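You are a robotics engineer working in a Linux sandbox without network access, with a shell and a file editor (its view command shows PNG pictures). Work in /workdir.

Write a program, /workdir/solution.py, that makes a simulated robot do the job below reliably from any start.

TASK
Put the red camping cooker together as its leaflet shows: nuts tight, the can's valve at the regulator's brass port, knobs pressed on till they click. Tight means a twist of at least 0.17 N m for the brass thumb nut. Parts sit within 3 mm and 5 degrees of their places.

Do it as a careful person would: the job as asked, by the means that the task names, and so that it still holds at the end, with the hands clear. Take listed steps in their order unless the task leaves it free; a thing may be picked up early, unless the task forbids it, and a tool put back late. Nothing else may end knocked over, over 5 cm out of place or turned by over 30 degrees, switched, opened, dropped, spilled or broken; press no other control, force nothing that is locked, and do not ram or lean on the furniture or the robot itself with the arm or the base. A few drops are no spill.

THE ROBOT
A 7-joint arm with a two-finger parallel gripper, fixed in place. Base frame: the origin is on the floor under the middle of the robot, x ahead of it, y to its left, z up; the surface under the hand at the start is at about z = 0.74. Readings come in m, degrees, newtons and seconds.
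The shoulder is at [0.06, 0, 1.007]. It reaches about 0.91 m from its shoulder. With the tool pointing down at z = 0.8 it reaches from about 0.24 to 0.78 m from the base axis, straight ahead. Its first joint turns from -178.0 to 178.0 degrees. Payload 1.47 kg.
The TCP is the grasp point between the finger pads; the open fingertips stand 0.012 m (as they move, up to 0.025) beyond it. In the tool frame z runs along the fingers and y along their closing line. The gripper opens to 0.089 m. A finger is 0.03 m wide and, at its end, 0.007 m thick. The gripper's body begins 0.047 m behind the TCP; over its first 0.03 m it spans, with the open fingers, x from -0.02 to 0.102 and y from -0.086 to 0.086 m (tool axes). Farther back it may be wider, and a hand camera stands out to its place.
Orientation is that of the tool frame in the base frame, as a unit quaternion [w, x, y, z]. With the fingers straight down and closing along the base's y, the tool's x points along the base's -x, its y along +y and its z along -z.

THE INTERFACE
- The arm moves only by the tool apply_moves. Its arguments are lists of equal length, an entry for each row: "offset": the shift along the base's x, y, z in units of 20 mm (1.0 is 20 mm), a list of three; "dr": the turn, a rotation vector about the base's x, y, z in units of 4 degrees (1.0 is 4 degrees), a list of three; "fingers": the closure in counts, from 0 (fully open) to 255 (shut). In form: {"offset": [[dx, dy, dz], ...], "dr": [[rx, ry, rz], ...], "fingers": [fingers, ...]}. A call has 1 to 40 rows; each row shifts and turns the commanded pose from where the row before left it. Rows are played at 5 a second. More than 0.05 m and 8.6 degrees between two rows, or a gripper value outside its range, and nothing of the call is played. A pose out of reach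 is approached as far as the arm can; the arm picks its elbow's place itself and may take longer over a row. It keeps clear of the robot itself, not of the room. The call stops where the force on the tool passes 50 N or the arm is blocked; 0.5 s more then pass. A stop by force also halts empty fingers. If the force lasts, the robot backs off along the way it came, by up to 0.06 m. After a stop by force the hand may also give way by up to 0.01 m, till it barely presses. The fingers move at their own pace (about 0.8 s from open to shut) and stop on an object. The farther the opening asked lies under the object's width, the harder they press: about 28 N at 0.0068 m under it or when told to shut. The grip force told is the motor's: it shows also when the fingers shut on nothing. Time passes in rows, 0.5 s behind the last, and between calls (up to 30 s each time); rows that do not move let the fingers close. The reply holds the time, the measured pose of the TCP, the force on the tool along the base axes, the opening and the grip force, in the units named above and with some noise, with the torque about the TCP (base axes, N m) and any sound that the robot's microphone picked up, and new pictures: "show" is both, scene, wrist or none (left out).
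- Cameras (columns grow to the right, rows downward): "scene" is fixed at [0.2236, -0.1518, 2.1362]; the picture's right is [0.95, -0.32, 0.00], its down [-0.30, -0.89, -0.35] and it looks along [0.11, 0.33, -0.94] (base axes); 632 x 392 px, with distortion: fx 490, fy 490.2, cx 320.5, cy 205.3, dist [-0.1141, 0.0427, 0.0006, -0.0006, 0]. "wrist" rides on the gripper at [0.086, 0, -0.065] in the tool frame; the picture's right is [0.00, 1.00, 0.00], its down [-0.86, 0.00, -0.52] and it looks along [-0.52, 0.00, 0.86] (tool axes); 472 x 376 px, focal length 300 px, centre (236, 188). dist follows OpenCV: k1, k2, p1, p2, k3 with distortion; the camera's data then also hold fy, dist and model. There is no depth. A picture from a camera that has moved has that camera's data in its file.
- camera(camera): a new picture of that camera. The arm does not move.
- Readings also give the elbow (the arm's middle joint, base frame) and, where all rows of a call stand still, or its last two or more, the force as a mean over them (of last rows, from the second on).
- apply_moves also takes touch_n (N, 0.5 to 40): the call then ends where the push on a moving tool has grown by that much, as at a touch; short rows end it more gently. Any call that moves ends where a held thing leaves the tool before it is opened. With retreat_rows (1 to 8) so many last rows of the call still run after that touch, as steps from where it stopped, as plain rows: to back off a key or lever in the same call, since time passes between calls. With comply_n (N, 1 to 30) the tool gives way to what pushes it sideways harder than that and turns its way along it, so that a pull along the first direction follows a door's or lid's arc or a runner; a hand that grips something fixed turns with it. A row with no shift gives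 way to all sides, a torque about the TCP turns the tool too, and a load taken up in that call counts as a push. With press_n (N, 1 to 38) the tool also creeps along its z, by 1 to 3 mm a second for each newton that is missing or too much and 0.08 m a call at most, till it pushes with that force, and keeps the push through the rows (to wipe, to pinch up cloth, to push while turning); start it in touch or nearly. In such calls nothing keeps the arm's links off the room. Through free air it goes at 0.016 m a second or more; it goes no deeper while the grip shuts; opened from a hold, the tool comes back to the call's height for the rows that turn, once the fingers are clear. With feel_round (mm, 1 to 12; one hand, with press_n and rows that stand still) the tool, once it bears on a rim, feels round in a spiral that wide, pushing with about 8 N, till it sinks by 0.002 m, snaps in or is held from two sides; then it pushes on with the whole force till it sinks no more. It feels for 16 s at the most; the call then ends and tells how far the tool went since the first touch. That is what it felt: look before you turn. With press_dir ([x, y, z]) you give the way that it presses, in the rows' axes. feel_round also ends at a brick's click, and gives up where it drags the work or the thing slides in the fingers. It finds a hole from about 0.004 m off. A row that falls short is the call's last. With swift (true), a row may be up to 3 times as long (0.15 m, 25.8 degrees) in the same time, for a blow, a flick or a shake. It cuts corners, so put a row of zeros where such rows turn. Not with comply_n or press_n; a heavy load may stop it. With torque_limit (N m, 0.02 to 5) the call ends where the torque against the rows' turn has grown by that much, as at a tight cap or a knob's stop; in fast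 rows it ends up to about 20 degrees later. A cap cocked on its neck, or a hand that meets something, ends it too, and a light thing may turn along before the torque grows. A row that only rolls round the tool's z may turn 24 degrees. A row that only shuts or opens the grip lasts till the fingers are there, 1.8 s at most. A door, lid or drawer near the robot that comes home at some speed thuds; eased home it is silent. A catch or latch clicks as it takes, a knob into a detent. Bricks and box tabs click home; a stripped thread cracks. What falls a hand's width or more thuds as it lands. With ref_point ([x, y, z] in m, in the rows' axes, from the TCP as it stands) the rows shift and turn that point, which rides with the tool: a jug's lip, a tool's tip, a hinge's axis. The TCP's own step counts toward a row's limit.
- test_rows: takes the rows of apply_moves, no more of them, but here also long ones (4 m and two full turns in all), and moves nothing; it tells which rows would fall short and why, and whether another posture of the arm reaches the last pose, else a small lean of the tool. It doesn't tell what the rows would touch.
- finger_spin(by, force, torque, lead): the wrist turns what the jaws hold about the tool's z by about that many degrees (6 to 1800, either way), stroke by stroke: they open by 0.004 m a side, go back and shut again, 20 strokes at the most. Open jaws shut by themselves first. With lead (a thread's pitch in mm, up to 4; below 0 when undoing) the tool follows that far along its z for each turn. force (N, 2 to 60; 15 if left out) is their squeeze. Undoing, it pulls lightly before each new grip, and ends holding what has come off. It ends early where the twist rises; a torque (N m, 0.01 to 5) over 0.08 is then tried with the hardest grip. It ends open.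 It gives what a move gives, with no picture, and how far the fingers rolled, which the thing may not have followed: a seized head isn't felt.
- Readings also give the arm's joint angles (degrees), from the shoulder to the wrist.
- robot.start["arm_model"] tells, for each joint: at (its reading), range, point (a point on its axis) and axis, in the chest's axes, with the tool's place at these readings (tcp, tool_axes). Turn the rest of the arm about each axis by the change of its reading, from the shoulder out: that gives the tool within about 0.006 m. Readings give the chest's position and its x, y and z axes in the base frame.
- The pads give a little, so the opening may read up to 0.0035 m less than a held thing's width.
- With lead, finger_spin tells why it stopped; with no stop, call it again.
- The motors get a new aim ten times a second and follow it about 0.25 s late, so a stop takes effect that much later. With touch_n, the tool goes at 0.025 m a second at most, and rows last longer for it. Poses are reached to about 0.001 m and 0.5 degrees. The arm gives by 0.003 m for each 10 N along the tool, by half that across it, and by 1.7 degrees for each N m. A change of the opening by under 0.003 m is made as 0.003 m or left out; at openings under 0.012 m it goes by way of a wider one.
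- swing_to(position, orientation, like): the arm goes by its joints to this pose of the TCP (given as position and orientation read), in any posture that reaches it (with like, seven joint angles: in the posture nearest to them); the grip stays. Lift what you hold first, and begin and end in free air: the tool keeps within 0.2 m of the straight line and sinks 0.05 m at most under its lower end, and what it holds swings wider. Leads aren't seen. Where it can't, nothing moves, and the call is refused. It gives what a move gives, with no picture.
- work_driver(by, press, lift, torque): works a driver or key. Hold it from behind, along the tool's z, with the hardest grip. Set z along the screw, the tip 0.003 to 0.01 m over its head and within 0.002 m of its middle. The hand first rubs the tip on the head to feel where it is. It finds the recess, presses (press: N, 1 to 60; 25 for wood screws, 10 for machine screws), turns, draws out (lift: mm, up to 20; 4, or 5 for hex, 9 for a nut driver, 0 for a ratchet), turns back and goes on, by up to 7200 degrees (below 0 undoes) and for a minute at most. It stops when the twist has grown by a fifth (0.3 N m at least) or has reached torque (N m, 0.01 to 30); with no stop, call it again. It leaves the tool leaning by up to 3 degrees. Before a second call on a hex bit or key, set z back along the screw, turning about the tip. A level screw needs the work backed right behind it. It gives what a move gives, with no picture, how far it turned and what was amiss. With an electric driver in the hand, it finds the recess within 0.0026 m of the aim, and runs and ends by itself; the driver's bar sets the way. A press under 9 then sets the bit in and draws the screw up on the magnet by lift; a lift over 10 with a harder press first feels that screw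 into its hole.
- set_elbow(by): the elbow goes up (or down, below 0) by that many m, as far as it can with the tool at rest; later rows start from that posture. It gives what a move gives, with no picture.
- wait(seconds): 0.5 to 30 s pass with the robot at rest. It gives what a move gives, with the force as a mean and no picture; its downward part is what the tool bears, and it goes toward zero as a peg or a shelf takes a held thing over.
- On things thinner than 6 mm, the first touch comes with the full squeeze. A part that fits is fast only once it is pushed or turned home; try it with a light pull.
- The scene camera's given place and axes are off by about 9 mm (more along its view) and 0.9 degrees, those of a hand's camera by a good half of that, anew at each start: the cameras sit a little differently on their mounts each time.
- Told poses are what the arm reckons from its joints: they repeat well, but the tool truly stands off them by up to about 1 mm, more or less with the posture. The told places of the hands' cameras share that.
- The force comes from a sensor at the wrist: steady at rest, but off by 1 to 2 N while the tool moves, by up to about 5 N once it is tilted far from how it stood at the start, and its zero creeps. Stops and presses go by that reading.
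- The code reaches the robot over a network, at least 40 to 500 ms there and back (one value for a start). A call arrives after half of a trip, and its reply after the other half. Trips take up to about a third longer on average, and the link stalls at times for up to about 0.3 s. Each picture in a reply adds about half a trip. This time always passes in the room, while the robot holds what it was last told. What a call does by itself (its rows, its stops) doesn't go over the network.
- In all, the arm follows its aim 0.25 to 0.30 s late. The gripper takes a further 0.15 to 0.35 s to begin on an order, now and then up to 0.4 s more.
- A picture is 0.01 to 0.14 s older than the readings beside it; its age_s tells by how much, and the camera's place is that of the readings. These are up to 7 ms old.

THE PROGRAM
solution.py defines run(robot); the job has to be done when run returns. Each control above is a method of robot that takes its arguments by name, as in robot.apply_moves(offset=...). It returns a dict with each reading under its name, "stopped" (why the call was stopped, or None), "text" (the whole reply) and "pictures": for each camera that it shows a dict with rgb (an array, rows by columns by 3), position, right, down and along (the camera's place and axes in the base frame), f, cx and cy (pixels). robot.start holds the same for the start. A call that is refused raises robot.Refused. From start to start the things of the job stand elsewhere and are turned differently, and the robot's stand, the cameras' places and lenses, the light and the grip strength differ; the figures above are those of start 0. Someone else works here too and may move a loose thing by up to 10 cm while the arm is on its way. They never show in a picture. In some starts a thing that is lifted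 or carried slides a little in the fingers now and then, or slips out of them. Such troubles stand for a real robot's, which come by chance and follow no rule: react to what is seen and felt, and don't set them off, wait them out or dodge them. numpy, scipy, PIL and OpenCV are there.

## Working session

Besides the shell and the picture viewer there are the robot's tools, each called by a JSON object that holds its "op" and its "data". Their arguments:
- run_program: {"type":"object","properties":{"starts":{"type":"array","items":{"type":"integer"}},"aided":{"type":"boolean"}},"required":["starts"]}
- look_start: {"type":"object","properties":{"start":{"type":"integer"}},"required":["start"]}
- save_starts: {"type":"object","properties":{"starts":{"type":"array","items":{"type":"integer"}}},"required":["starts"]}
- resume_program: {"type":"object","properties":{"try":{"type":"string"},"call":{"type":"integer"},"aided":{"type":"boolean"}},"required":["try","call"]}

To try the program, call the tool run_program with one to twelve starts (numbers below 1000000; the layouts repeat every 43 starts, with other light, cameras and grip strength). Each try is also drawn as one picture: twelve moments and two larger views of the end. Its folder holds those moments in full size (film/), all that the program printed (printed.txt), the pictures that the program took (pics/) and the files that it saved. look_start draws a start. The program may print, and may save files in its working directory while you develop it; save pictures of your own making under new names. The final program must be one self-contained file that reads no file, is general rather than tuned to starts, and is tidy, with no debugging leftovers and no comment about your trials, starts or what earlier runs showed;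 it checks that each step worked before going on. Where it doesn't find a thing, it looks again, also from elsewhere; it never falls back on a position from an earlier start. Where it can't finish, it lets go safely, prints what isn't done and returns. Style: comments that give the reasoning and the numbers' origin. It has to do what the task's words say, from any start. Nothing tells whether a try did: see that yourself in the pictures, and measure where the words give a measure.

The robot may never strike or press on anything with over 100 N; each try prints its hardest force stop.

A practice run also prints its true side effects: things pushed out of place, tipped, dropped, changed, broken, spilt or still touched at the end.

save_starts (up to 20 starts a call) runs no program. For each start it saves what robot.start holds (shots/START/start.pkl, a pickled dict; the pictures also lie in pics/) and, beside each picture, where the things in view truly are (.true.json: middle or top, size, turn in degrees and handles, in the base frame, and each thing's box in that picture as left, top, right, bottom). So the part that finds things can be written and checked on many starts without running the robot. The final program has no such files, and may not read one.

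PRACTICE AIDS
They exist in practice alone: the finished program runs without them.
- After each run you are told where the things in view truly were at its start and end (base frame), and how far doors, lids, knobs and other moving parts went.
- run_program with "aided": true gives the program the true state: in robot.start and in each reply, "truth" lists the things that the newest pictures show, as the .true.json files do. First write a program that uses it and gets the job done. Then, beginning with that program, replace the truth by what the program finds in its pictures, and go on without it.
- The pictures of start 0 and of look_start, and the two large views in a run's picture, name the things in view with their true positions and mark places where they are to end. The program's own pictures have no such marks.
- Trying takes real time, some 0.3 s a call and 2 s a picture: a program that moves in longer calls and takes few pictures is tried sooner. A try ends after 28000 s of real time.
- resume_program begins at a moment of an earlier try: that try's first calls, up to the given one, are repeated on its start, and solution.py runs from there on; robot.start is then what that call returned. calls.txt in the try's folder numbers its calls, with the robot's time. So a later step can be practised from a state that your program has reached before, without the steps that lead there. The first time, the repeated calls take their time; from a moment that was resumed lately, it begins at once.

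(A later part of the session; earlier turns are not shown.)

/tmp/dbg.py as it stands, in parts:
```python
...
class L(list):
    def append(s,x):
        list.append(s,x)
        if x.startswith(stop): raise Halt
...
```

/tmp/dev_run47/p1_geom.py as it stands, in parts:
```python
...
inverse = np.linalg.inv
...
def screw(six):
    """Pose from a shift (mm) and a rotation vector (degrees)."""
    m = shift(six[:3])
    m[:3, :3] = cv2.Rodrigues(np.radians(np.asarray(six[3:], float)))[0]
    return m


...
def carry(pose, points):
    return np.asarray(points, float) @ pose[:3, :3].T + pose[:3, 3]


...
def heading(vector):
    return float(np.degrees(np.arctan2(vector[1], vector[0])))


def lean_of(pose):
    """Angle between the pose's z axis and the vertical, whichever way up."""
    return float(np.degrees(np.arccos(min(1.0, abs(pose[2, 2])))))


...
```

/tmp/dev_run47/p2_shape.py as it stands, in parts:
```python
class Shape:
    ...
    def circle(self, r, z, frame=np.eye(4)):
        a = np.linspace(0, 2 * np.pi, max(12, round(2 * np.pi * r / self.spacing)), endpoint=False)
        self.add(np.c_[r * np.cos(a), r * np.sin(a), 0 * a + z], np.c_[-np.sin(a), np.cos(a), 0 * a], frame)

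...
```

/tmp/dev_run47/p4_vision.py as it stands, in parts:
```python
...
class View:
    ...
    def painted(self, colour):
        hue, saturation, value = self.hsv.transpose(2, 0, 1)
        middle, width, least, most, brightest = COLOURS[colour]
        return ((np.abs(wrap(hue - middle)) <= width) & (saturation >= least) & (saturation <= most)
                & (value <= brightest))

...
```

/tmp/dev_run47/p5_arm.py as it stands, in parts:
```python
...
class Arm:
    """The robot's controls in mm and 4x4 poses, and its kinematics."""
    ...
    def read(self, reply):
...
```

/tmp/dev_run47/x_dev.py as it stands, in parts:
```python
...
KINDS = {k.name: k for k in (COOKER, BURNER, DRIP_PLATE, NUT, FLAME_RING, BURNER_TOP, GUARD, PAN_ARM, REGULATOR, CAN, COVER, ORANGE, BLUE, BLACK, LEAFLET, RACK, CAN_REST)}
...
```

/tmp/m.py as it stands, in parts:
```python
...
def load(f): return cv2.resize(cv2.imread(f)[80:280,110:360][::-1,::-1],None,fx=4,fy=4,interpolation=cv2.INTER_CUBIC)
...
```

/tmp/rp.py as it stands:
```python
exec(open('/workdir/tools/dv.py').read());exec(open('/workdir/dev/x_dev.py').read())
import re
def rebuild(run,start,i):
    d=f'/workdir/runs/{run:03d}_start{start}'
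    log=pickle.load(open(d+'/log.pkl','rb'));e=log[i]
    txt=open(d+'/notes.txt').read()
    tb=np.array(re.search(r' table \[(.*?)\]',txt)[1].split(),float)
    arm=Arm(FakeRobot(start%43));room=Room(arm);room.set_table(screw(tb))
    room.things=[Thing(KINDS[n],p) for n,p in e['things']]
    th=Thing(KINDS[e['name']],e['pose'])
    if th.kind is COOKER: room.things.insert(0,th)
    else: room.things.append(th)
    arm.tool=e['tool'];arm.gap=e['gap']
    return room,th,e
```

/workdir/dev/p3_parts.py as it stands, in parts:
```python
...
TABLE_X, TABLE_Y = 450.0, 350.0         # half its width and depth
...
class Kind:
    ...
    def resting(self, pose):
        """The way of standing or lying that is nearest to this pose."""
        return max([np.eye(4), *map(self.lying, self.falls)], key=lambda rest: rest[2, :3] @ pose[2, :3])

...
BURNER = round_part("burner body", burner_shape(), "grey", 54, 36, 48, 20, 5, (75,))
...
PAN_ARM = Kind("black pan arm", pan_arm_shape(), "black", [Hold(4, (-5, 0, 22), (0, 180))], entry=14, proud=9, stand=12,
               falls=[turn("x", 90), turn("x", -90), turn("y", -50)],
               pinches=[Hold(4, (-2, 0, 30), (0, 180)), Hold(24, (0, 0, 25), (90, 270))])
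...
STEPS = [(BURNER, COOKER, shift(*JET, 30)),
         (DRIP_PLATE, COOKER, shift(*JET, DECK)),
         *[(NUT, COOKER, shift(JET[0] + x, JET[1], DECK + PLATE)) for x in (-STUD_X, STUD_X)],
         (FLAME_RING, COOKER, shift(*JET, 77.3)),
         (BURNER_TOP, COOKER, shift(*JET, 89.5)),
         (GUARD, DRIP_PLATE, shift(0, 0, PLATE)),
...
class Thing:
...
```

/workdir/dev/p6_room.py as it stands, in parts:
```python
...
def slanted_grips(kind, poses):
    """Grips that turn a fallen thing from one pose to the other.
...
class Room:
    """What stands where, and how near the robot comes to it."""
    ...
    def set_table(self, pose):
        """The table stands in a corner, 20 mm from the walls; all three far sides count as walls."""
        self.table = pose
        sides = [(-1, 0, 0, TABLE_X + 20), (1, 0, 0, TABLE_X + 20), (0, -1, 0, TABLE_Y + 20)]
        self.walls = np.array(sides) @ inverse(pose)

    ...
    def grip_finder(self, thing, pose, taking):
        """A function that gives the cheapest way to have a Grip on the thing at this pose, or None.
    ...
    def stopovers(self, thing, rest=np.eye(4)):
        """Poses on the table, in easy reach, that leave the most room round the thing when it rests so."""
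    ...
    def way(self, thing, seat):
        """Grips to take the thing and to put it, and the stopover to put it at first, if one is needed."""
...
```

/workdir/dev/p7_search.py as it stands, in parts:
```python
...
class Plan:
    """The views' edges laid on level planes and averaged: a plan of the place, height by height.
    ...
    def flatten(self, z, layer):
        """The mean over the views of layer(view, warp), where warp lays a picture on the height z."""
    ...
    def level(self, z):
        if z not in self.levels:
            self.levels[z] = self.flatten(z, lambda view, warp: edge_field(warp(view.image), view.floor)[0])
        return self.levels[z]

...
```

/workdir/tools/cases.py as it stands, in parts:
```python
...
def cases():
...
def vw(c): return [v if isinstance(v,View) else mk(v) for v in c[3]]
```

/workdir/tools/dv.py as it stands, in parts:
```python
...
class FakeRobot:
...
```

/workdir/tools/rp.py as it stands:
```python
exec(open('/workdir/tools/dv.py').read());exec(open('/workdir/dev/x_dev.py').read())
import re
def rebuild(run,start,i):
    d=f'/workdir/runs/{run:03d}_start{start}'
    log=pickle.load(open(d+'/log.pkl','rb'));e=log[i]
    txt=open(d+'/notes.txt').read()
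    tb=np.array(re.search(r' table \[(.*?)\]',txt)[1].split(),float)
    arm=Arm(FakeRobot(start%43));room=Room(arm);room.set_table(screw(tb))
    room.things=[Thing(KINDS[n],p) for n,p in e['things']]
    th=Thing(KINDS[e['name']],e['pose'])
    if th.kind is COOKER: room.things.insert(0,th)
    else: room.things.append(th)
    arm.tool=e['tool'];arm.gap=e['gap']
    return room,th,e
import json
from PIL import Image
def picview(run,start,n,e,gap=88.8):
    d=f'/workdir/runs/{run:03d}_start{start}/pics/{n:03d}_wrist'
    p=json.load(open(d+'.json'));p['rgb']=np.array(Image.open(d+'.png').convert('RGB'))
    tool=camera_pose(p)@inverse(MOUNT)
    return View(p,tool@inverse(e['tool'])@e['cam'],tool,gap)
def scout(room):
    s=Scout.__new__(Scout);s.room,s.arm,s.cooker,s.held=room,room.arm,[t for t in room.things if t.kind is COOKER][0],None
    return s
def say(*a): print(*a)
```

```bash
cd /workdir && cat > /tmp/t2.py <<'E'
exec(open('/workdir/tools/rp.py').read())
log=pickle.load(open('/workdir/runs/052_start111/log.pkl','rb'))
tb=np.array(re.findall(r' table \[(.*?)\]',open('/workdir/runs/050_start111/notes.txt').read())[-1].split(),float)
for i in (8,15,22,29,36):
    e=log[i];arm=Arm(FakeRobot(111));room=Room(arm);room.set_table(screw(tb))
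    th=Thing(BURNER,e['before']);room.things=[Thing(KINDS[n],p) for n,p in e['things']]+[th]
    now=BURNER.resting(th.pose);grips=slanted_grips(BURNER,(now,np.eye(4)))
    take=room.grip_finder(th,th.pose,True)
    ends=list(room.stopovers(th))
    print(i,th.pose[:3,3],'axis',heading(th.pose[:3,2]),'radial',heading(th.pose[:3,3]),len(grips),'take',sum(take(g) is not None for g in grips),[(e_[:2,3].round(),sum(room.grip_finder(th,e_,False)(g) is not None for g in grips)) for e_ in ends])
    a,b,spot=room.way(th,room.things[0].pose@STEPS[0][2])
    print('   ->',spot[:3,3],heading(spot[:3,2]),lean_of(spot),'again',sum(room.grip_finder(th,spot,True)(g) is not None for g in grips), 'next seen',log[i+7]['before'][:3,3],heading(log[i+7]['before'][:3,2]))
E
python3 /tmp/t2.py
cat > /tmp/t3.py <<'E'
exec(open('/workdir/tools/cases.py').read())
def strays(views,area,table,kind,known):
    plan=Plan(views,area[0],*area[1],known)
    plan.masks=[cv2.erode(m,np.ones((7,7))) for m in plan.masks]
    maps=[]
    for z in (4,12,20):
        edges=np.linalg.norm(plan.level(z),axis=2)
        paint=plan.flatten(z,lambda view,warp: warp(np.float32(view.painted(kind.colour)))[...,None])[...,0]
        maps.append(cv2.GaussianBlur(edges,(0,0),8)*np.minimum(1,0.1+8*cv2.GaussianBlur(paint,(0,0),8)))
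    m=np.max(maps,0)
    yy,xx=np.mgrid[:m.shape[0],:m.shape[1]];P=carry(plan.corner,np.dstack([xx*1.5,yy*1.5,0*xx]))
    m[(np.abs(carry(inverse(table),P)[...,:2])>(TABLE_X-22,TABLE_Y-22)).any(2)]=0
    out=[]
    for _ in range(4):
        y,x=np.unravel_index(m.argmax(),m.shape);out.append((P[y,x],m[y,x]));cv2.circle(m,(int(x),int(y)),30,0,-1)
    return out
C=[c for c in cases() if c[6]['centre'][2]<0.778 and not (c[1] is PAN_ARM and c[6]['centre'][2]>0.76)]
R=[]
for c in C[int(sys.argv[1])::2]:
    tag,kind,things,_,area,table,tr=c; views=vw(c)
    S=strays(views,area,table,kind,[t for t in things if not t.lost])
    err=[np.linalg.norm(p[:2]-1000*np.array(tr['centre'][:2])) for p,m in S]
    rank=next((i for i,e in enumerate(err) if e<35),9);R.append(rank)
    if rank or kind is PAN_ARM or tag.startswith('50'): print(tag,kind.name,'tilt',tr.get('tilt'),rank,[(round(e),round(float(m),3)) for e,(_,m) in zip(err,S)],flush=True)
print(np.bincount(R))
E
(python3 /tmp/t3.py 0 > /tmp/o0 2>&1 & python3 /tmp/t3.py 1 > /tmp/o1 2>&1; wait); cat /tmp/o0 /tmp/o1 | cut -c1-130 | head -70
```

```text
8 [393.4 612.  754.5] axis 57.46734151839528 radial 57.26626922544145 78 take 0 [(array([408., 634.]), 59), (array([366., 535.]), 66), (array([253., 393.]), 68), (array([579.,  69.]), 68)]
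   -> [385.5 648.2 755.5] -32.73674460964697 75.0 again 10 next seen [387.9 653.  754.6] -31.441691972724858
15 [387.9 653.  754.6] axis -31.441691972724858 radial 59.28452832493356 78 take 9 [(array([408., 634.]), 59), (array([366., 535.]), 66), (array([253., 393.]), 68), (array([579.,  69.]), 68)]
   -> [385.5 648.2 755.5] -32.73674460964697 75.0 again 10 next seen [384.5 640.6 755.5] -23.314236503388113
22 [384.5 640.6 755.5] axis -23.314236503388113 radial 59.0284693300179 78 take 7 [(array([408., 634.]), 59), (array([366., 535.]), 66), (array([253., 393.]), 68), (array([579.,  69.]), 68)]
   -> [385.5 648.2 755.5] -32.73674460964697 75.0 again 10 next seen [388.1 650.2 754.5] -34.41887276544043
29 [388.1 650.2 754.5] axis -34.41887276544043 radial 59.16711044100591 78 take 7 [(array([408., 634.]), 59), (array([366., 535.]), 66), (array([253., 393.]), 68), (array([579.,  69.]), 68)]
   -> [385.5 648.2 755.5] -32.73674460964697 75.0 again 10 next seen [387.1 650.5 754.5] -26.519628317233725
36 [387.1 650.5 754.5] axis -26.519628317233725 radial 59.24645743955495 78 take 9 [(array([408., 634.]), 59), (array([366., 535.]), 66), (array([253., 393.]), 68), (array([579.,  69.]), 68)]
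   -> [385.5 648.2 755.5] -32.73674460964697 75.0 again 10 next seen [387.7 651.6 754.4] -33.201388276188126
50_100 black pan arm tilt 51 0 [(5, 0.408), (228, 0.348), (152, 0.323), (82, 0.265)]
36_47#0 burner body tilt 76 1 [(184, 0.503), (25, 0.478), (204, 0.42), (23, 0.391)]
36_52#13 gas regulator tilt 90 3 [(177, 0.441), (164, 0.429), (138, 0.405), (32, 0.318)]
36_53#0 burner body tilt 76 3 [(160, 0.473), (116, 0.441), (88, 0.438), (25, 0.421)]
37_48#10 black burner top tilt 180 2 [(116, 0.472), (137, 0.419), (27, 0.412), (182, 0.404)]
37_48#12 black burner top tilt 180 2 [(113, 0.477), (142, 0.419), (27, 0.416), (26, 0.386)]
37_48#14 black burner top tilt 180 2 [(119, 0.473), (177, 0.435), (27, 0.409), (31, 0.39)]
37_48#16 black burner top tilt 180 1 [(115, 0.482), (26, 0.417), (181, 0.406), (137, 0.396)]
37_49#21 gas regulator tilt 90 2 [(296, 0.473), (161, 0.381), (23, 0.371), (24, 0.323)]
37_49#26 black gas knob tilt 90 1 [(173, 0.459), (11, 0.38), (77, 0.375), (174, 0.35)]
37_52#1 burner body tilt 0 9 [(128, 0.424), (106, 0.422), (100, 0.42), (89, 0.411)]
37_52#21 black gas knob tilt 0 2 [(182, 0.514), (164, 0.427), (18, 0.347), (147, 0.338)]
37_52#23 black gas knob tilt 90 2 [(196, 0.489), (216, 0.46), (13, 0.368), (33, 0.152)]
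37_52#25 black gas knob tilt 90 2 [(194, 0.487), (216, 0.453), (13, 0.366), (33, 0.137)]
37_52#27 black gas knob tilt 90 2 [(195, 0.491), (215, 0.462), (13, 0.365), (32, 0.159)]
37_52#29 black gas knob tilt 90 2 [(194, 0.479), (215, 0.444), (13, 0.371), (33, 0.13)]
37_55#0 burner body tilt 76 2 [(165, 0.453), (140, 0.438), (14, 0.43), (196, 0.401)]
37_55#19 gas regulator tilt 0 9 [(167, 0.516), (209, 0.511), (129, 0.508), (214, 0.455)]
37_55#29 black gas knob tilt 0 3 [(211, 0.623), (229, 0.483), (198, 0.482), (20, 0.358)]
37_59#23 black gas knob tilt 0 1 [(219, 0.57), (21, 0.437), (24, 0.321), (195, 0.24)]
39_52#2 burner body tilt 0 9 [(124, 0.421), (97, 0.417), (101, 0.409), (86, 0.406)]
39_59#1 burner body tilt 76 1 [(95, 0.507), (13, 0.505), (132, 0.496), (78, 0.481)]
41_52#2 burner body tilt 0 9 [(91, 0.429), (122, 0.426), (104, 0.421), (134, 0.406)]
41_52#13 black gas knob tilt 90 2 [(225, 0.477), (201, 0.405), (6, 0.348), (204, 0.298)]
41_55#0 burner body tilt 76 9 [(66, 0.437), (67, 0.432), (92, 0.405), (93, 0.398)]
41_55#11 black gas knob tilt 180 2 [(160, 0.407), (166, 0.4), (13, 0.36), (100, 0.231)]
41_59#0 burner body tilt 76 3 [(105, 0.498), (130, 0.492), (173, 0.488), (24, 0.472)]
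41_59#2 burner body tilt 0 9 [(98, 0.499), (131, 0.485), (82, 0.478), (105, 0.47)]
41_61#0 burner body tilt 180 2 [(198, 0.484), (223, 0.476), (29, 0.438), (201, 0.401)]
41_61#8 brass flame ring tilt 0 1 [(212, 0.457), (27, 0.434), (21, 0.427), (32, 0.307)]
41_61#16 black gas knob tilt 0 1 [(193, 0.48), (22, 0.365), (157, 0.348), (24, 0.286)]
41_63#1 burner body tilt 76 9 [(132, 0.548), (103, 0.532), (89, 0.516), (161, 0.514)]
41_63#17 black burner top tilt 90 2 [(109, 0.532), (156, 0.453), (22, 0.42), (157, 0.418)]
41_63#19 black burner top tilt 0 1 [(110, 0.519), (30, 0.505), (32, 0.481), (154, 0.442)]
41_63#24 black gas knob tilt 90 2 [(240, 0.646), (218, 0.531), (21, 0.452), (25, 0.295)]
[69  8 15  4  0  0  0  0  0  7]
50_111 burner body tilt 144 3 [(162, 0.42), (187, 0.405), (166, 0.396), (19, 0.381)]
36_48#0 burner body tilt 76 9 [(272, 0.464), (173, 0.464), (152, 0.458), (222, 0.45)]
36_49#14 black gas knob tilt 90 1 [(159, 0.436), (13, 0.397), (181, 0.331), (233, 0.317)]
36_52#6 black burner top tilt 0 9 [(112, 0.085), (252, 0.064), (148, 0.031), (204, 0.03)]
36_52#18 black gas knob tilt 90 2 [(189, 0.523), (176, 0.432), (14, 0.344), (155, 0.336)]
36_53#3 brass flame ring tilt 0 1 [(37, 0.45), (23, 0.437), (27, 0.433), (45, 0.082)]
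37_48#9 black burner top tilt 90 3 [(202, 0.469), (125, 0.457), (150, 0.43), (16, 0.361)]
37_48#11 black burner top tilt 90 3 [(202, 0.564), (121, 0.478), (143, 0.433), (15, 0.365)]
37_48#13 black burner top tilt 90 3 [(206, 0.548), (131, 0.449), (160, 0.4), (15, 0.365)]
37_48#15 black burner top tilt 90 3 [(203, 0.574), (118, 0.483), (141, 0.435), (13, 0.36)]
37_48#31 black gas knob tilt 0 1 [(194, 0.573), (20, 0.398), (25, 0.311), (174, 0.308)]
37_49#22 gas regulator tilt 0 3 [(209, 0.521), (197, 0.462), (244, 0.422), (19, 0.406)]
37_52#0 burner body tilt 76 9 [(107, 0.413), (104, 0.41), (189, 0.402), (69, 0.393)]
37_52#14 gas regulator tilt 81 2 [(170, 0.508), (196, 0.344), (29, 0.318), (89, 0.269)]
37_52#22 black gas knob tilt 90 3 [(204, 0.519), (168, 0.474), (172, 0.446), (13, 0.407)]
37_52#24 black gas knob tilt 90 2 [(199, 0.483), (217, 0.457), (14, 0.366), (31, 0.16)]
37_52#26 black gas knob tilt 90 2 [(199, 0.494), (213, 0.451), (14, 0.378), (198, 0.211)]
37_52#28 black gas knob tilt 90 2 [(197, 0.486), (217, 0.456), (14, 0.374), (32, 0.169)]
37_52#30 black gas knob tilt 0 2 [(192, 0.477), (220, 0.443), (18, 0.353), (205, 0.259)]
37_55#1 burner body tilt 0 9 [(111, 0.458), (81, 0.438), (71, 0.422), (116, 0.407)]
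37_55#18 gas regulator tilt 90 9 [(195, 0.498), (152, 0.493), (112, 0.458), (196, 0.433)]
37_55#28 black gas knob tilt 90 3 [(202, 0.472), (176, 0.453), (170, 0.413), (11, 0.393)]
37_56#2 burner body tilt 0 9 [(160, 0.483), (159, 0.478), (171, 0.458), (196, 0.433)]
37_59#0 burner body tilt 177 9 [(127, 0.511), (74, 0.489), (171, 0.479), (52, 0.436)]
37_59#2 burner body tilt 0 9 [(99, 0.494), (133, 0.472), (84, 0.467), (111, 0.465)]
39_52#6 black burner top tilt 180 1 [(35, 0.406), (28, 0.354), (44, 0.166), (67, 0.042)]
39_56#1 burner body tilt 0 9 [(159, 0.478), (161, 0.471), (174, 0.444), (195, 0.431)]
39_59#0 burner body tilt 76 3 [(145, 0.508), (151, 0.503), (171, 0.495), (18, 0.493)]
39_59#2 burner body tilt 0 9 [(96, 0.499), (128, 0.487), (84, 0.474), (109, 0.471)]
41_52#14 black gas knob tilt 0 1 [(220, 0.466), (19, 0.393), (108, 0.382), (142, 0.271)]
41_55#1 burner body tilt 0 9 [(115, 0.459), (84, 0.44), (75, 0.437), (119, 0.398)]
41_55#10 black gas knob tilt 0 2 [(175, 0.42), (200, 0.399), (19, 0.338), (232, 0.309)]
41_55#12 black gas knob tilt 90 2 [(220, 0.511), (238, 0.455), (9, 0.333), (206, 0.138)]
41_55#14 black gas knob tilt 0 1 [(212, 0.497), (20, 0.335), (231, 0.29), (26, 0.254)]
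```

```bash
cd /workdir; wc -l dev/*.py; cat build.sh
```

```text
    12 dev/e1.py
    35 dev/e2.py
    36 dev/e3.py
    23 dev/kin.py
    52 dev/lib0.py
    14 dev/p0_head.py
    62 dev/p1_geom.py
   126 dev/p2_shape.py
   290 dev/p3_parts.py
   236 dev/p4_vision.py
   154 dev/p5_arm.py
   290 dev/p6_room.py
   203 dev/p7_search.py
   338 dev/p8_job.py
   300 dev/p9_work.py
    59 dev/x_a1.py
    14 dev/x_a2.py
    17 dev/x_a3.py
     8 dev/x_a4.py
    11 dev/x_a5.py
     4 dev/x_a6.py
     8 dev/x_a7.py
     8 dev/x_a8.py
    14 dev/x_a9.py
    50 dev/x_dev.py
    23 dev/x_drop.py
    22 dev/x_drop2.py
    52 dev/x_drop3.py
    22 dev/x_res.py
  2483 total
#!/bin/bash
# ./build.sh: dev build with notes;  ./build.sh final: without them;  other args: extra dev files
cd /workdir
if [ "$1" = final ]; then cat dev/p?_*.py | grep -vE '^\s*note\(' > solution.py; else cat dev/p?_*.py dev/x_dev.py "$@" > solution.py; fi
```

```bash
cd /workdir; cat dev/p6_room.py
```

```text
# ---------------------------------------------------------------- finding room to move

HOVER = 45.0                # from this far above a grip, the camera looks straight at the thing
AMPLE = 22.0                # room to spare on the way, over all errors of the survey
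SWIVELS = (0, 30, -30)      # the elbow off to one side gets the wrist's roll past its limit
LEANS = (0, 10, -10, 20, -20, 30, -30, 40, -40, 50, -50)


def box_corners(boxes):
    return np.array([[box[i][0], box[j][1], box[k][2]]
                     for box in boxes for i, j, k in itertools.product((0, 1), repeat=3)])


def hull(gap, load):
    """Corners of the boxes round the hand and its load, in the tool frame."""
    corners = box_corners(hand_boxes(round(gap)))
    return np.vstack([corners, carry(load[1], box_corners([load[0].box]))]) if load else corners


def box_distance(boxes, points):
    """How far, up to 30 mm, the nearest of the points lies outside the boxes; below 0 inside."""
    p = points[((points > boxes[:, 0].min(0) - 30) & (points < boxes[:, 1].max(0) + 30)).all(1)]
    x, y, z = np.abs(p.T[:, None] - boxes.mean(1).T[..., None]) - np.ptp(boxes, axis=1).T[..., None] / 2
    return np.maximum(np.maximum(x, y), z).min(initial=30)


def folded(azimuth, roll):
    """Joint angles that hold the tool upright, high and near the base, clear of everything."""
    return np.array([azimuth, -10, 0, 115, 0, 75, roll], float)


def steps(start, end, most):
    """Joint angles from after start up to end, no joint turning by more than its entry of most at a time."""
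    return np.linspace(start, end, int(np.abs((end - start) / most).max()) + 2)[1:]


def wide(width):
    """The opening on the way down to a thing."""
    return min(OPEN, width + 13)


def loose(width):
    """The opening that lets a thing go: well over the fingers' least step of 3 mm, and out of their last 12 mm."""
    return min(OPEN, max(width + 5, 13))


@dataclass(eq=False)
class Grip:
    hand: np.ndarray        # the tool's pose in the frame of the thing
    width: float
    cost: float
    swivel: float = 0


@cache
def usual_grips(kind, leans):
    """Grips on an upright thing; the tool leans about the line on which the jaws close.

    A leaning finger takes the thing near its low corner, which keeps that corner off the table.
    """
    return [Grip(shift(hold.tips) @ shift(0, 0, 7 * abs(np.sin(np.radians(lean)))) @ turn("z", jaw) @ DOWN
                 @ turn("y", lean) @ shift(8 * np.clip(lean / 20, -1, 1), 0, -tip_depth(hold.width)),
                 hold.width, (lean / 12) ** 2 + rank)
            for lean in leans for rank, hold in enumerate(kind.holds) for jaw in hold.jaws]


def slanted_grips(kind, poses):
    """Grips that turn a fallen thing from one pose to the other.

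    In both the jaws close level and the fingers, 30 mm wide, point down and end 1 mm off the
    ground.  Within that they get the pinch as far onto their pads as they can: at their middle,
    or near either edge, which leaves room for a neighbour.
    """
    grips, grounds = [], [kind.ground(pose) + 1 for pose in poses]
    for hold, lean, which in itertools.product(kind.pinches, range(-180, 180, 6), (0, 1)):
        frame = shift(hold.tips) @ turn("y", -hold.lying) @ turn("z", hold.jaws[which]) @ DOWN @ turn("y", lean)
        tools = [pose @ frame for pose in poses]
        if all(tool[2, 2] < -0.25 and abs(tool[2, 1]) < 0.1 for tool in tools):
            for side in (span(8, 0.5), span(3, 0.5) + 12, span(3, 0.5) - 12):
                depth = np.min([(tool[2, 3] - ground + side * tool[2, 0] - 15 * abs(tool[2, 0])) / -tool[2, 2]
                                for tool, ground in zip(tools, grounds)], axis=0).clip(max=10)
                on_pad = np.minimum(depth, 16 - np.abs(side))
                i = on_pad.argmax()
                if on_pad[i] > 0.5:
                    grips.append(Grip(frame @ shift(side[i], 0, depth[i] - tip_depth(hold.width)), hold.width,
                                      sum((lean_of(tool) / 25) ** 2 for tool in tools) + 6 / on_pad[i]))
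    return grips


def pair(grips, take, put):
    """The cheapest of the grips that both finders allow, as each of them gives it, or None."""
    best, best_cost = None, np.inf
    for grip in sorted(grips, key=lambda g: g.cost):
        first = grip.cost < best_cost and take(grip)
        second = first and grip.cost + first.cost < best_cost and put(grip)
        if second and grip.cost + first.cost + second.cost < best_cost:
            best, best_cost = (first, second), grip.cost + first.cost + second.cost
    return best


class Room:
    """What stands where, and how near the robot comes to it."""

    def __init__(self, arm):
        self.arm = arm
        self.things = []
        self.table = None
        self.walls = np.zeros((0, 4))       # rows n with n . (x, y, z, 1) = distance from a wall

    def set_table(self, pose):
        """The table stands in a corner, 20 mm from the walls; all three far sides count as walls."""
        self.table = pose
        sides = [(-1, 0, 0, TABLE_X + 20), (1, 0, 0, TABLE_X + 20), (0, -1, 0, TABLE_Y + 20)]
        self.walls = np.array(sides) @ inverse(pose)

    def cloud(self, without=None, near=None):
        """Surface points of the things; near a pose, only those that a hand there could reach."""
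        points = np.vstack([np.zeros((0, 3))] + [carry(t.pose, t.kind.shape.skin)
                                                 for t in self.things if t is not without])
        if near is not None:
            away, up = np.linalg.norm(points[:, :2] - near[:2, 3], axis=1), points[:, 2] - near[2, 3]
            points = points[(up > -12) & (away < 110 + 3 * np.maximum(up, 0))]
        return points

    def clearance(self, joints, gap, cloud, load=None):
        """The least distance, up to 30 mm, of hand, forearm and load (a shape and its pose in the tool frame).

        Walls count as 5 mm nearer, being known less well than the things.  The pads' height over
        the table counts fourfold, since it is known best and they have to come close to it.
        """
        tools, pivots, _ = self.arm.forward(joints[None])
        tool, elbow, wrist = tools[0], pivots[0, 3], pivots[0, 5]
        least = box_distance(hand_boxes(round(gap)), carry(inverse(tool), cloud))
        if load:
            shape, grip = load
            least = min(least, shape.distance(carry(inverse(tool @ grip), cloud)))
        corners = carry(tool, hull(gap, load))
        balls = np.vstack([carry(tool, [(0, 0, -190), (0, 0, -250)]), np.linspace(wrist, elbow, 5)])
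        radii = np.array([55, 55, 90, 80, 70, 70, 80])
        high = cloud[cloud[:, 2] > balls[:, 2].min() - 120]
        least = min(least, (np.linalg.norm(high[:, None] - balls, axis=2) - radii).min(initial=30))
        for wall in self.walls:
            least = min(least, (corners @ wall[:3]).min() + wall[3] - 5,
                        (balls @ wall[:3] - radii).min() + wall[3] - 5)
        heights = corners[:, 2].reshape(-1, 8).min(1) - TABLE
        heights[[0, 4]] = 4 * heights[[0, 4]] + 3
        return min(least, heights.min(), (balls[:, 2] - radii).min() - TABLE)

    def masked(self, point, eye):
        """Whether the cooker stands between the eye and the point."""
        back = inverse(self.things[0].pose)
        return bool(COOKER.shape.hides(carry(back, [point]), carry(back, eye))[0])

    def grip_finder(self, thing, pose, taking):
        """A function that gives the cheapest way to have a Grip on the thing at this pose, or None.

        It chooses among the thing's equal turns and the elbow's swivels.  Costs grow as joint
        limits and obstacles come near, and the arm must also reach the pose HOVER higher.
        """
        kind, others = thing.kind, self.cloud(thing, pose)

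        @cache
        def cheapest(grip):
            checks = [(loose(grip.width), others)]
            if taking:
                checks = [(wide(grip.width), others), (grip.width, others),
                          (wide(grip.width), carry(pose, kind.shape.skin))]
            hands, options = np.array(kind.alike) @ grip.hand, []
            # What is round and lies may also be taken with the jaws tilted, by up to 37 degrees.
            hands = hands[[tool[2, 2] < -0.25 and abs(tool[2, 1]) < 0.6 for tool in pose @ hands]]
            tilts = np.degrees(np.arcsin((pose @ hands)[:, 2, 1]))
            for swivel in SWIVELS if len(hands) else ():
                joints, margin = self.arm.solve(np.vstack([pose @ hands, raised(pose, HOVER) @ hands]), swivel)
                margin = np.minimum(margin[:len(hands)], margin[len(hands):])
                options += [(12 / (margin[i] + 3) + abs(swivel) / 30 + (tilts[i] / 20) ** 2
                             + abs(joints[i, 6]) / 500, i, swivel, joints[i])
                            for i in np.flatnonzero(margin > 0)]
            best, seen = None, set()
            for cost, i, swivel, joints in sorted(options, key=lambda option: option[0]):
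                if (best and cost + 0.3 > best.cost) or i in seen:
                    continue
                seen.add(i)
                least = min(self.clearance(joints, gap, cloud) for gap, cloud in checks)
                cost += max(0, 10 / max(least, 1e-3) - 2.5)
                if taking:
                    cost += 2 * self.masked(carry(pose @ hands[i], (0, 0, tip_depth(grip.width))),
                                            (pose @ hands[i] @ MOUNT)[:3, 3])
                cost += 3 * any(np.allclose(hands[i], hand) for hand in thing.tried)
                if least > 0.7 and (best is None or cost < best.cost):
                    best = Grip(hands[i], grip.width, cost, swivel)
            return best
        return cheapest

    def stopovers(self, thing, rest=np.eye(4)):
        """Poses on the table, in easy reach, that leave the most room round the thing when it rests so."""
        radius = thing.kind.shape.radius
        grid = np.array([(x, y, 0) for x in span(TABLE_X, 20) for y in span(TABLE_Y, 20)])
        spots = carry(self.table, grid)
        free = np.minimum(cKDTree(self.cloud(thing)[:, :2]).query(spots[:, :2])[0],
                          ((TABLE_X, TABLE_Y) - np.abs(grid[:, :2])).min(1) - 20) - radius
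        merit = np.minimum(free, 70) - 0.3 * np.maximum(np.abs(np.hypot(spots[:, 0], spots[:, 1]) - 520) - 100, 0)
        merit = np.where(free > 8, merit - 0.01 * np.linalg.norm(spots - thing.pose[:3, 3], axis=1), -np.inf)
        for _ in range(4):
            if merit.max() == -np.inf:
                return
            spot = spots[merit.argmax()]
            merit[np.linalg.norm(spots - spot, axis=1) < 100] = -np.inf
            for yaw in (0,) if thing.kind.is_round(rest) else (-90, 90, 0, 180):
                yield upright(*spot, heading(spot) + yaw) @ rest

    def way(self, thing, seat):
        """Grips to take the thing and to put it, and the stopover to put it at first, if one is needed."""
        kind, now = thing.kind, thing.kind.resting(thing.pose)
        upright_grips = usual_grips(kind, LEANS) if now[2, 2] > 0.9 else []
        if upright_grips:
            # A nut is spun about the tool's own axis.
            grips, ends = usual_grips(kind, (0,)) if kind is NUT else upright_grips, [seat]
        else:
            # One grip turns a fallen thing by a right angle, so upside down it takes two.  A pan
            # arm would hardly stay standing on its thin foot, so it goes straight to its seat if it can.
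            then = kind.lying(kind.falls[0]) if now[2, 2] < -0.5 else np.eye(4)
            grips, ends = slanted_grips(kind, (now, then)), [seat] * (kind is PAN_ARM) + list(self.stopovers(thing, then))
        take, puts = self.grip_finder(thing, thing.pose, True), [self.grip_finder(thing, end, False) for end in ends]
        for end, put in zip(ends, puts):
            found = pair(grips, take, put)
            if found:
                return *found, None if end is seat else end
        # It is very near, very far, hemmed in or points the wrong way, so it is first laid elsewhere as it is.
        for carrying in (upright_grips, slanted_grips(kind, (now, now))):
            for spot in self.stopovers(thing, now):
                found = pair(carrying, take, self.grip_finder(thing, spot, False))
                again = self.grip_finder(thing, spot, True)
                if found and any(pair(grips, again, put) for put in puts[:5]):
                    return *found, spot
        raise Stuck(f"there is no room to take the {kind.name} and put it in its place")

    def climb(self, joints, room, corners):
        """A way up from these joint angles to 300 mm, as (height of hand and load over the table, joints).

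        Where straight up is tight or out of reach, the hand sidesteps and straightens as it rises.
        """
        tool, way = self.arm.forward(joints[None])[0][0], []
        while True:
            way.append((carry(tool, corners)[:, 2].min() - TABLE, joints))
            if way[-1][0] > 300:
                return way
            straighter = tool @ screw((0, 0, 0, *8 * np.cross((0, 0, -1), tool[2, :3])))
            tools = [shift(x, y, 15) @ t for t in (tool, straighter) for x in (0, -11, 11) for y in (0, -11, 11)]
            options, margins = self.arm.solve(tools, joints[2])
            merits = []
            for q, margin in zip(options, margins):
                merits.append(min(room(q), AMPLE) + 3 * min(margin, 0) - 0.05 * len(merits))
                if merits[-1] > AMPLE - 1:
                    break
            best = np.argmax(merits)
            if margins[best] < -8 or room(options[best]) < min(1, room(joints) - 0.5):
                return way
            tool, joints = tools[best], options[best]

    def route(self, goal, swivel, held=None, load=None):
        """Joint angles to swing through on the way to the goal: up, across as low as is clear, and down.

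        The least height, 75 mm, passes over any loose part, also one that has been moved unseen.
        """
        arm, cloud, corners = self.arm, self.cloud(held), hull(self.arm.gap, load)
        room = partial(self.clearance, gap=arm.gap, cloud=cloud, load=load)

        def clear(stops, need):
            return all(room(q) > need for a, b in zip(stops, stops[1:]) for q in steps(a, b, (2, 2, 3, 3, 6, 6, 12)))

        def pruned(stops):
            if len(stops) < 3 or clear([stops[0], stops[-1]], min(AMPLE, *map(room, stops)) - 1):
                return [stops[0], stops[-1]]
            return pruned(stops[:len(stops) // 2 + 1]) + pruned(stops[len(stops) // 2:])

        joints, margin = arm.solve([goal], swivel)
        if margin[0] < -5 or room(joints[0]) < 0:
            raise NoWay("a pose is out of reach or there is no room at it")
        climbs = [self.climb(q, room, corners) for q in (arm.joints, joints[0])]
        for need, drawn_in, height in itertools.product((AMPLE - 2, 6), (False, True), (75, 110, 150, 220, 300)):
            up, down = ([q for _, q in way[:1 + sum(h < height for h, _ in way)]] for way in climbs)
            across = [folded(q[0] + 0.8 * q[2], q[6]) for q in (up[-1], down[-1]) if drawn_in]
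            if clear([up[-1], *across, down[-1]], need):
                stops = pruned(up) + across + pruned(down)[::-1]
                # A swing may stray only 0.2 m from the straight line, so wide ones are split.
                return [q for a, b in zip(stops, stops[1:]) if np.abs(b - a).max() > 1
                        for q in steps(a, b, (55,) + (360,) * 6)]
        raise NoWay("there is no clear way for the arm")
```

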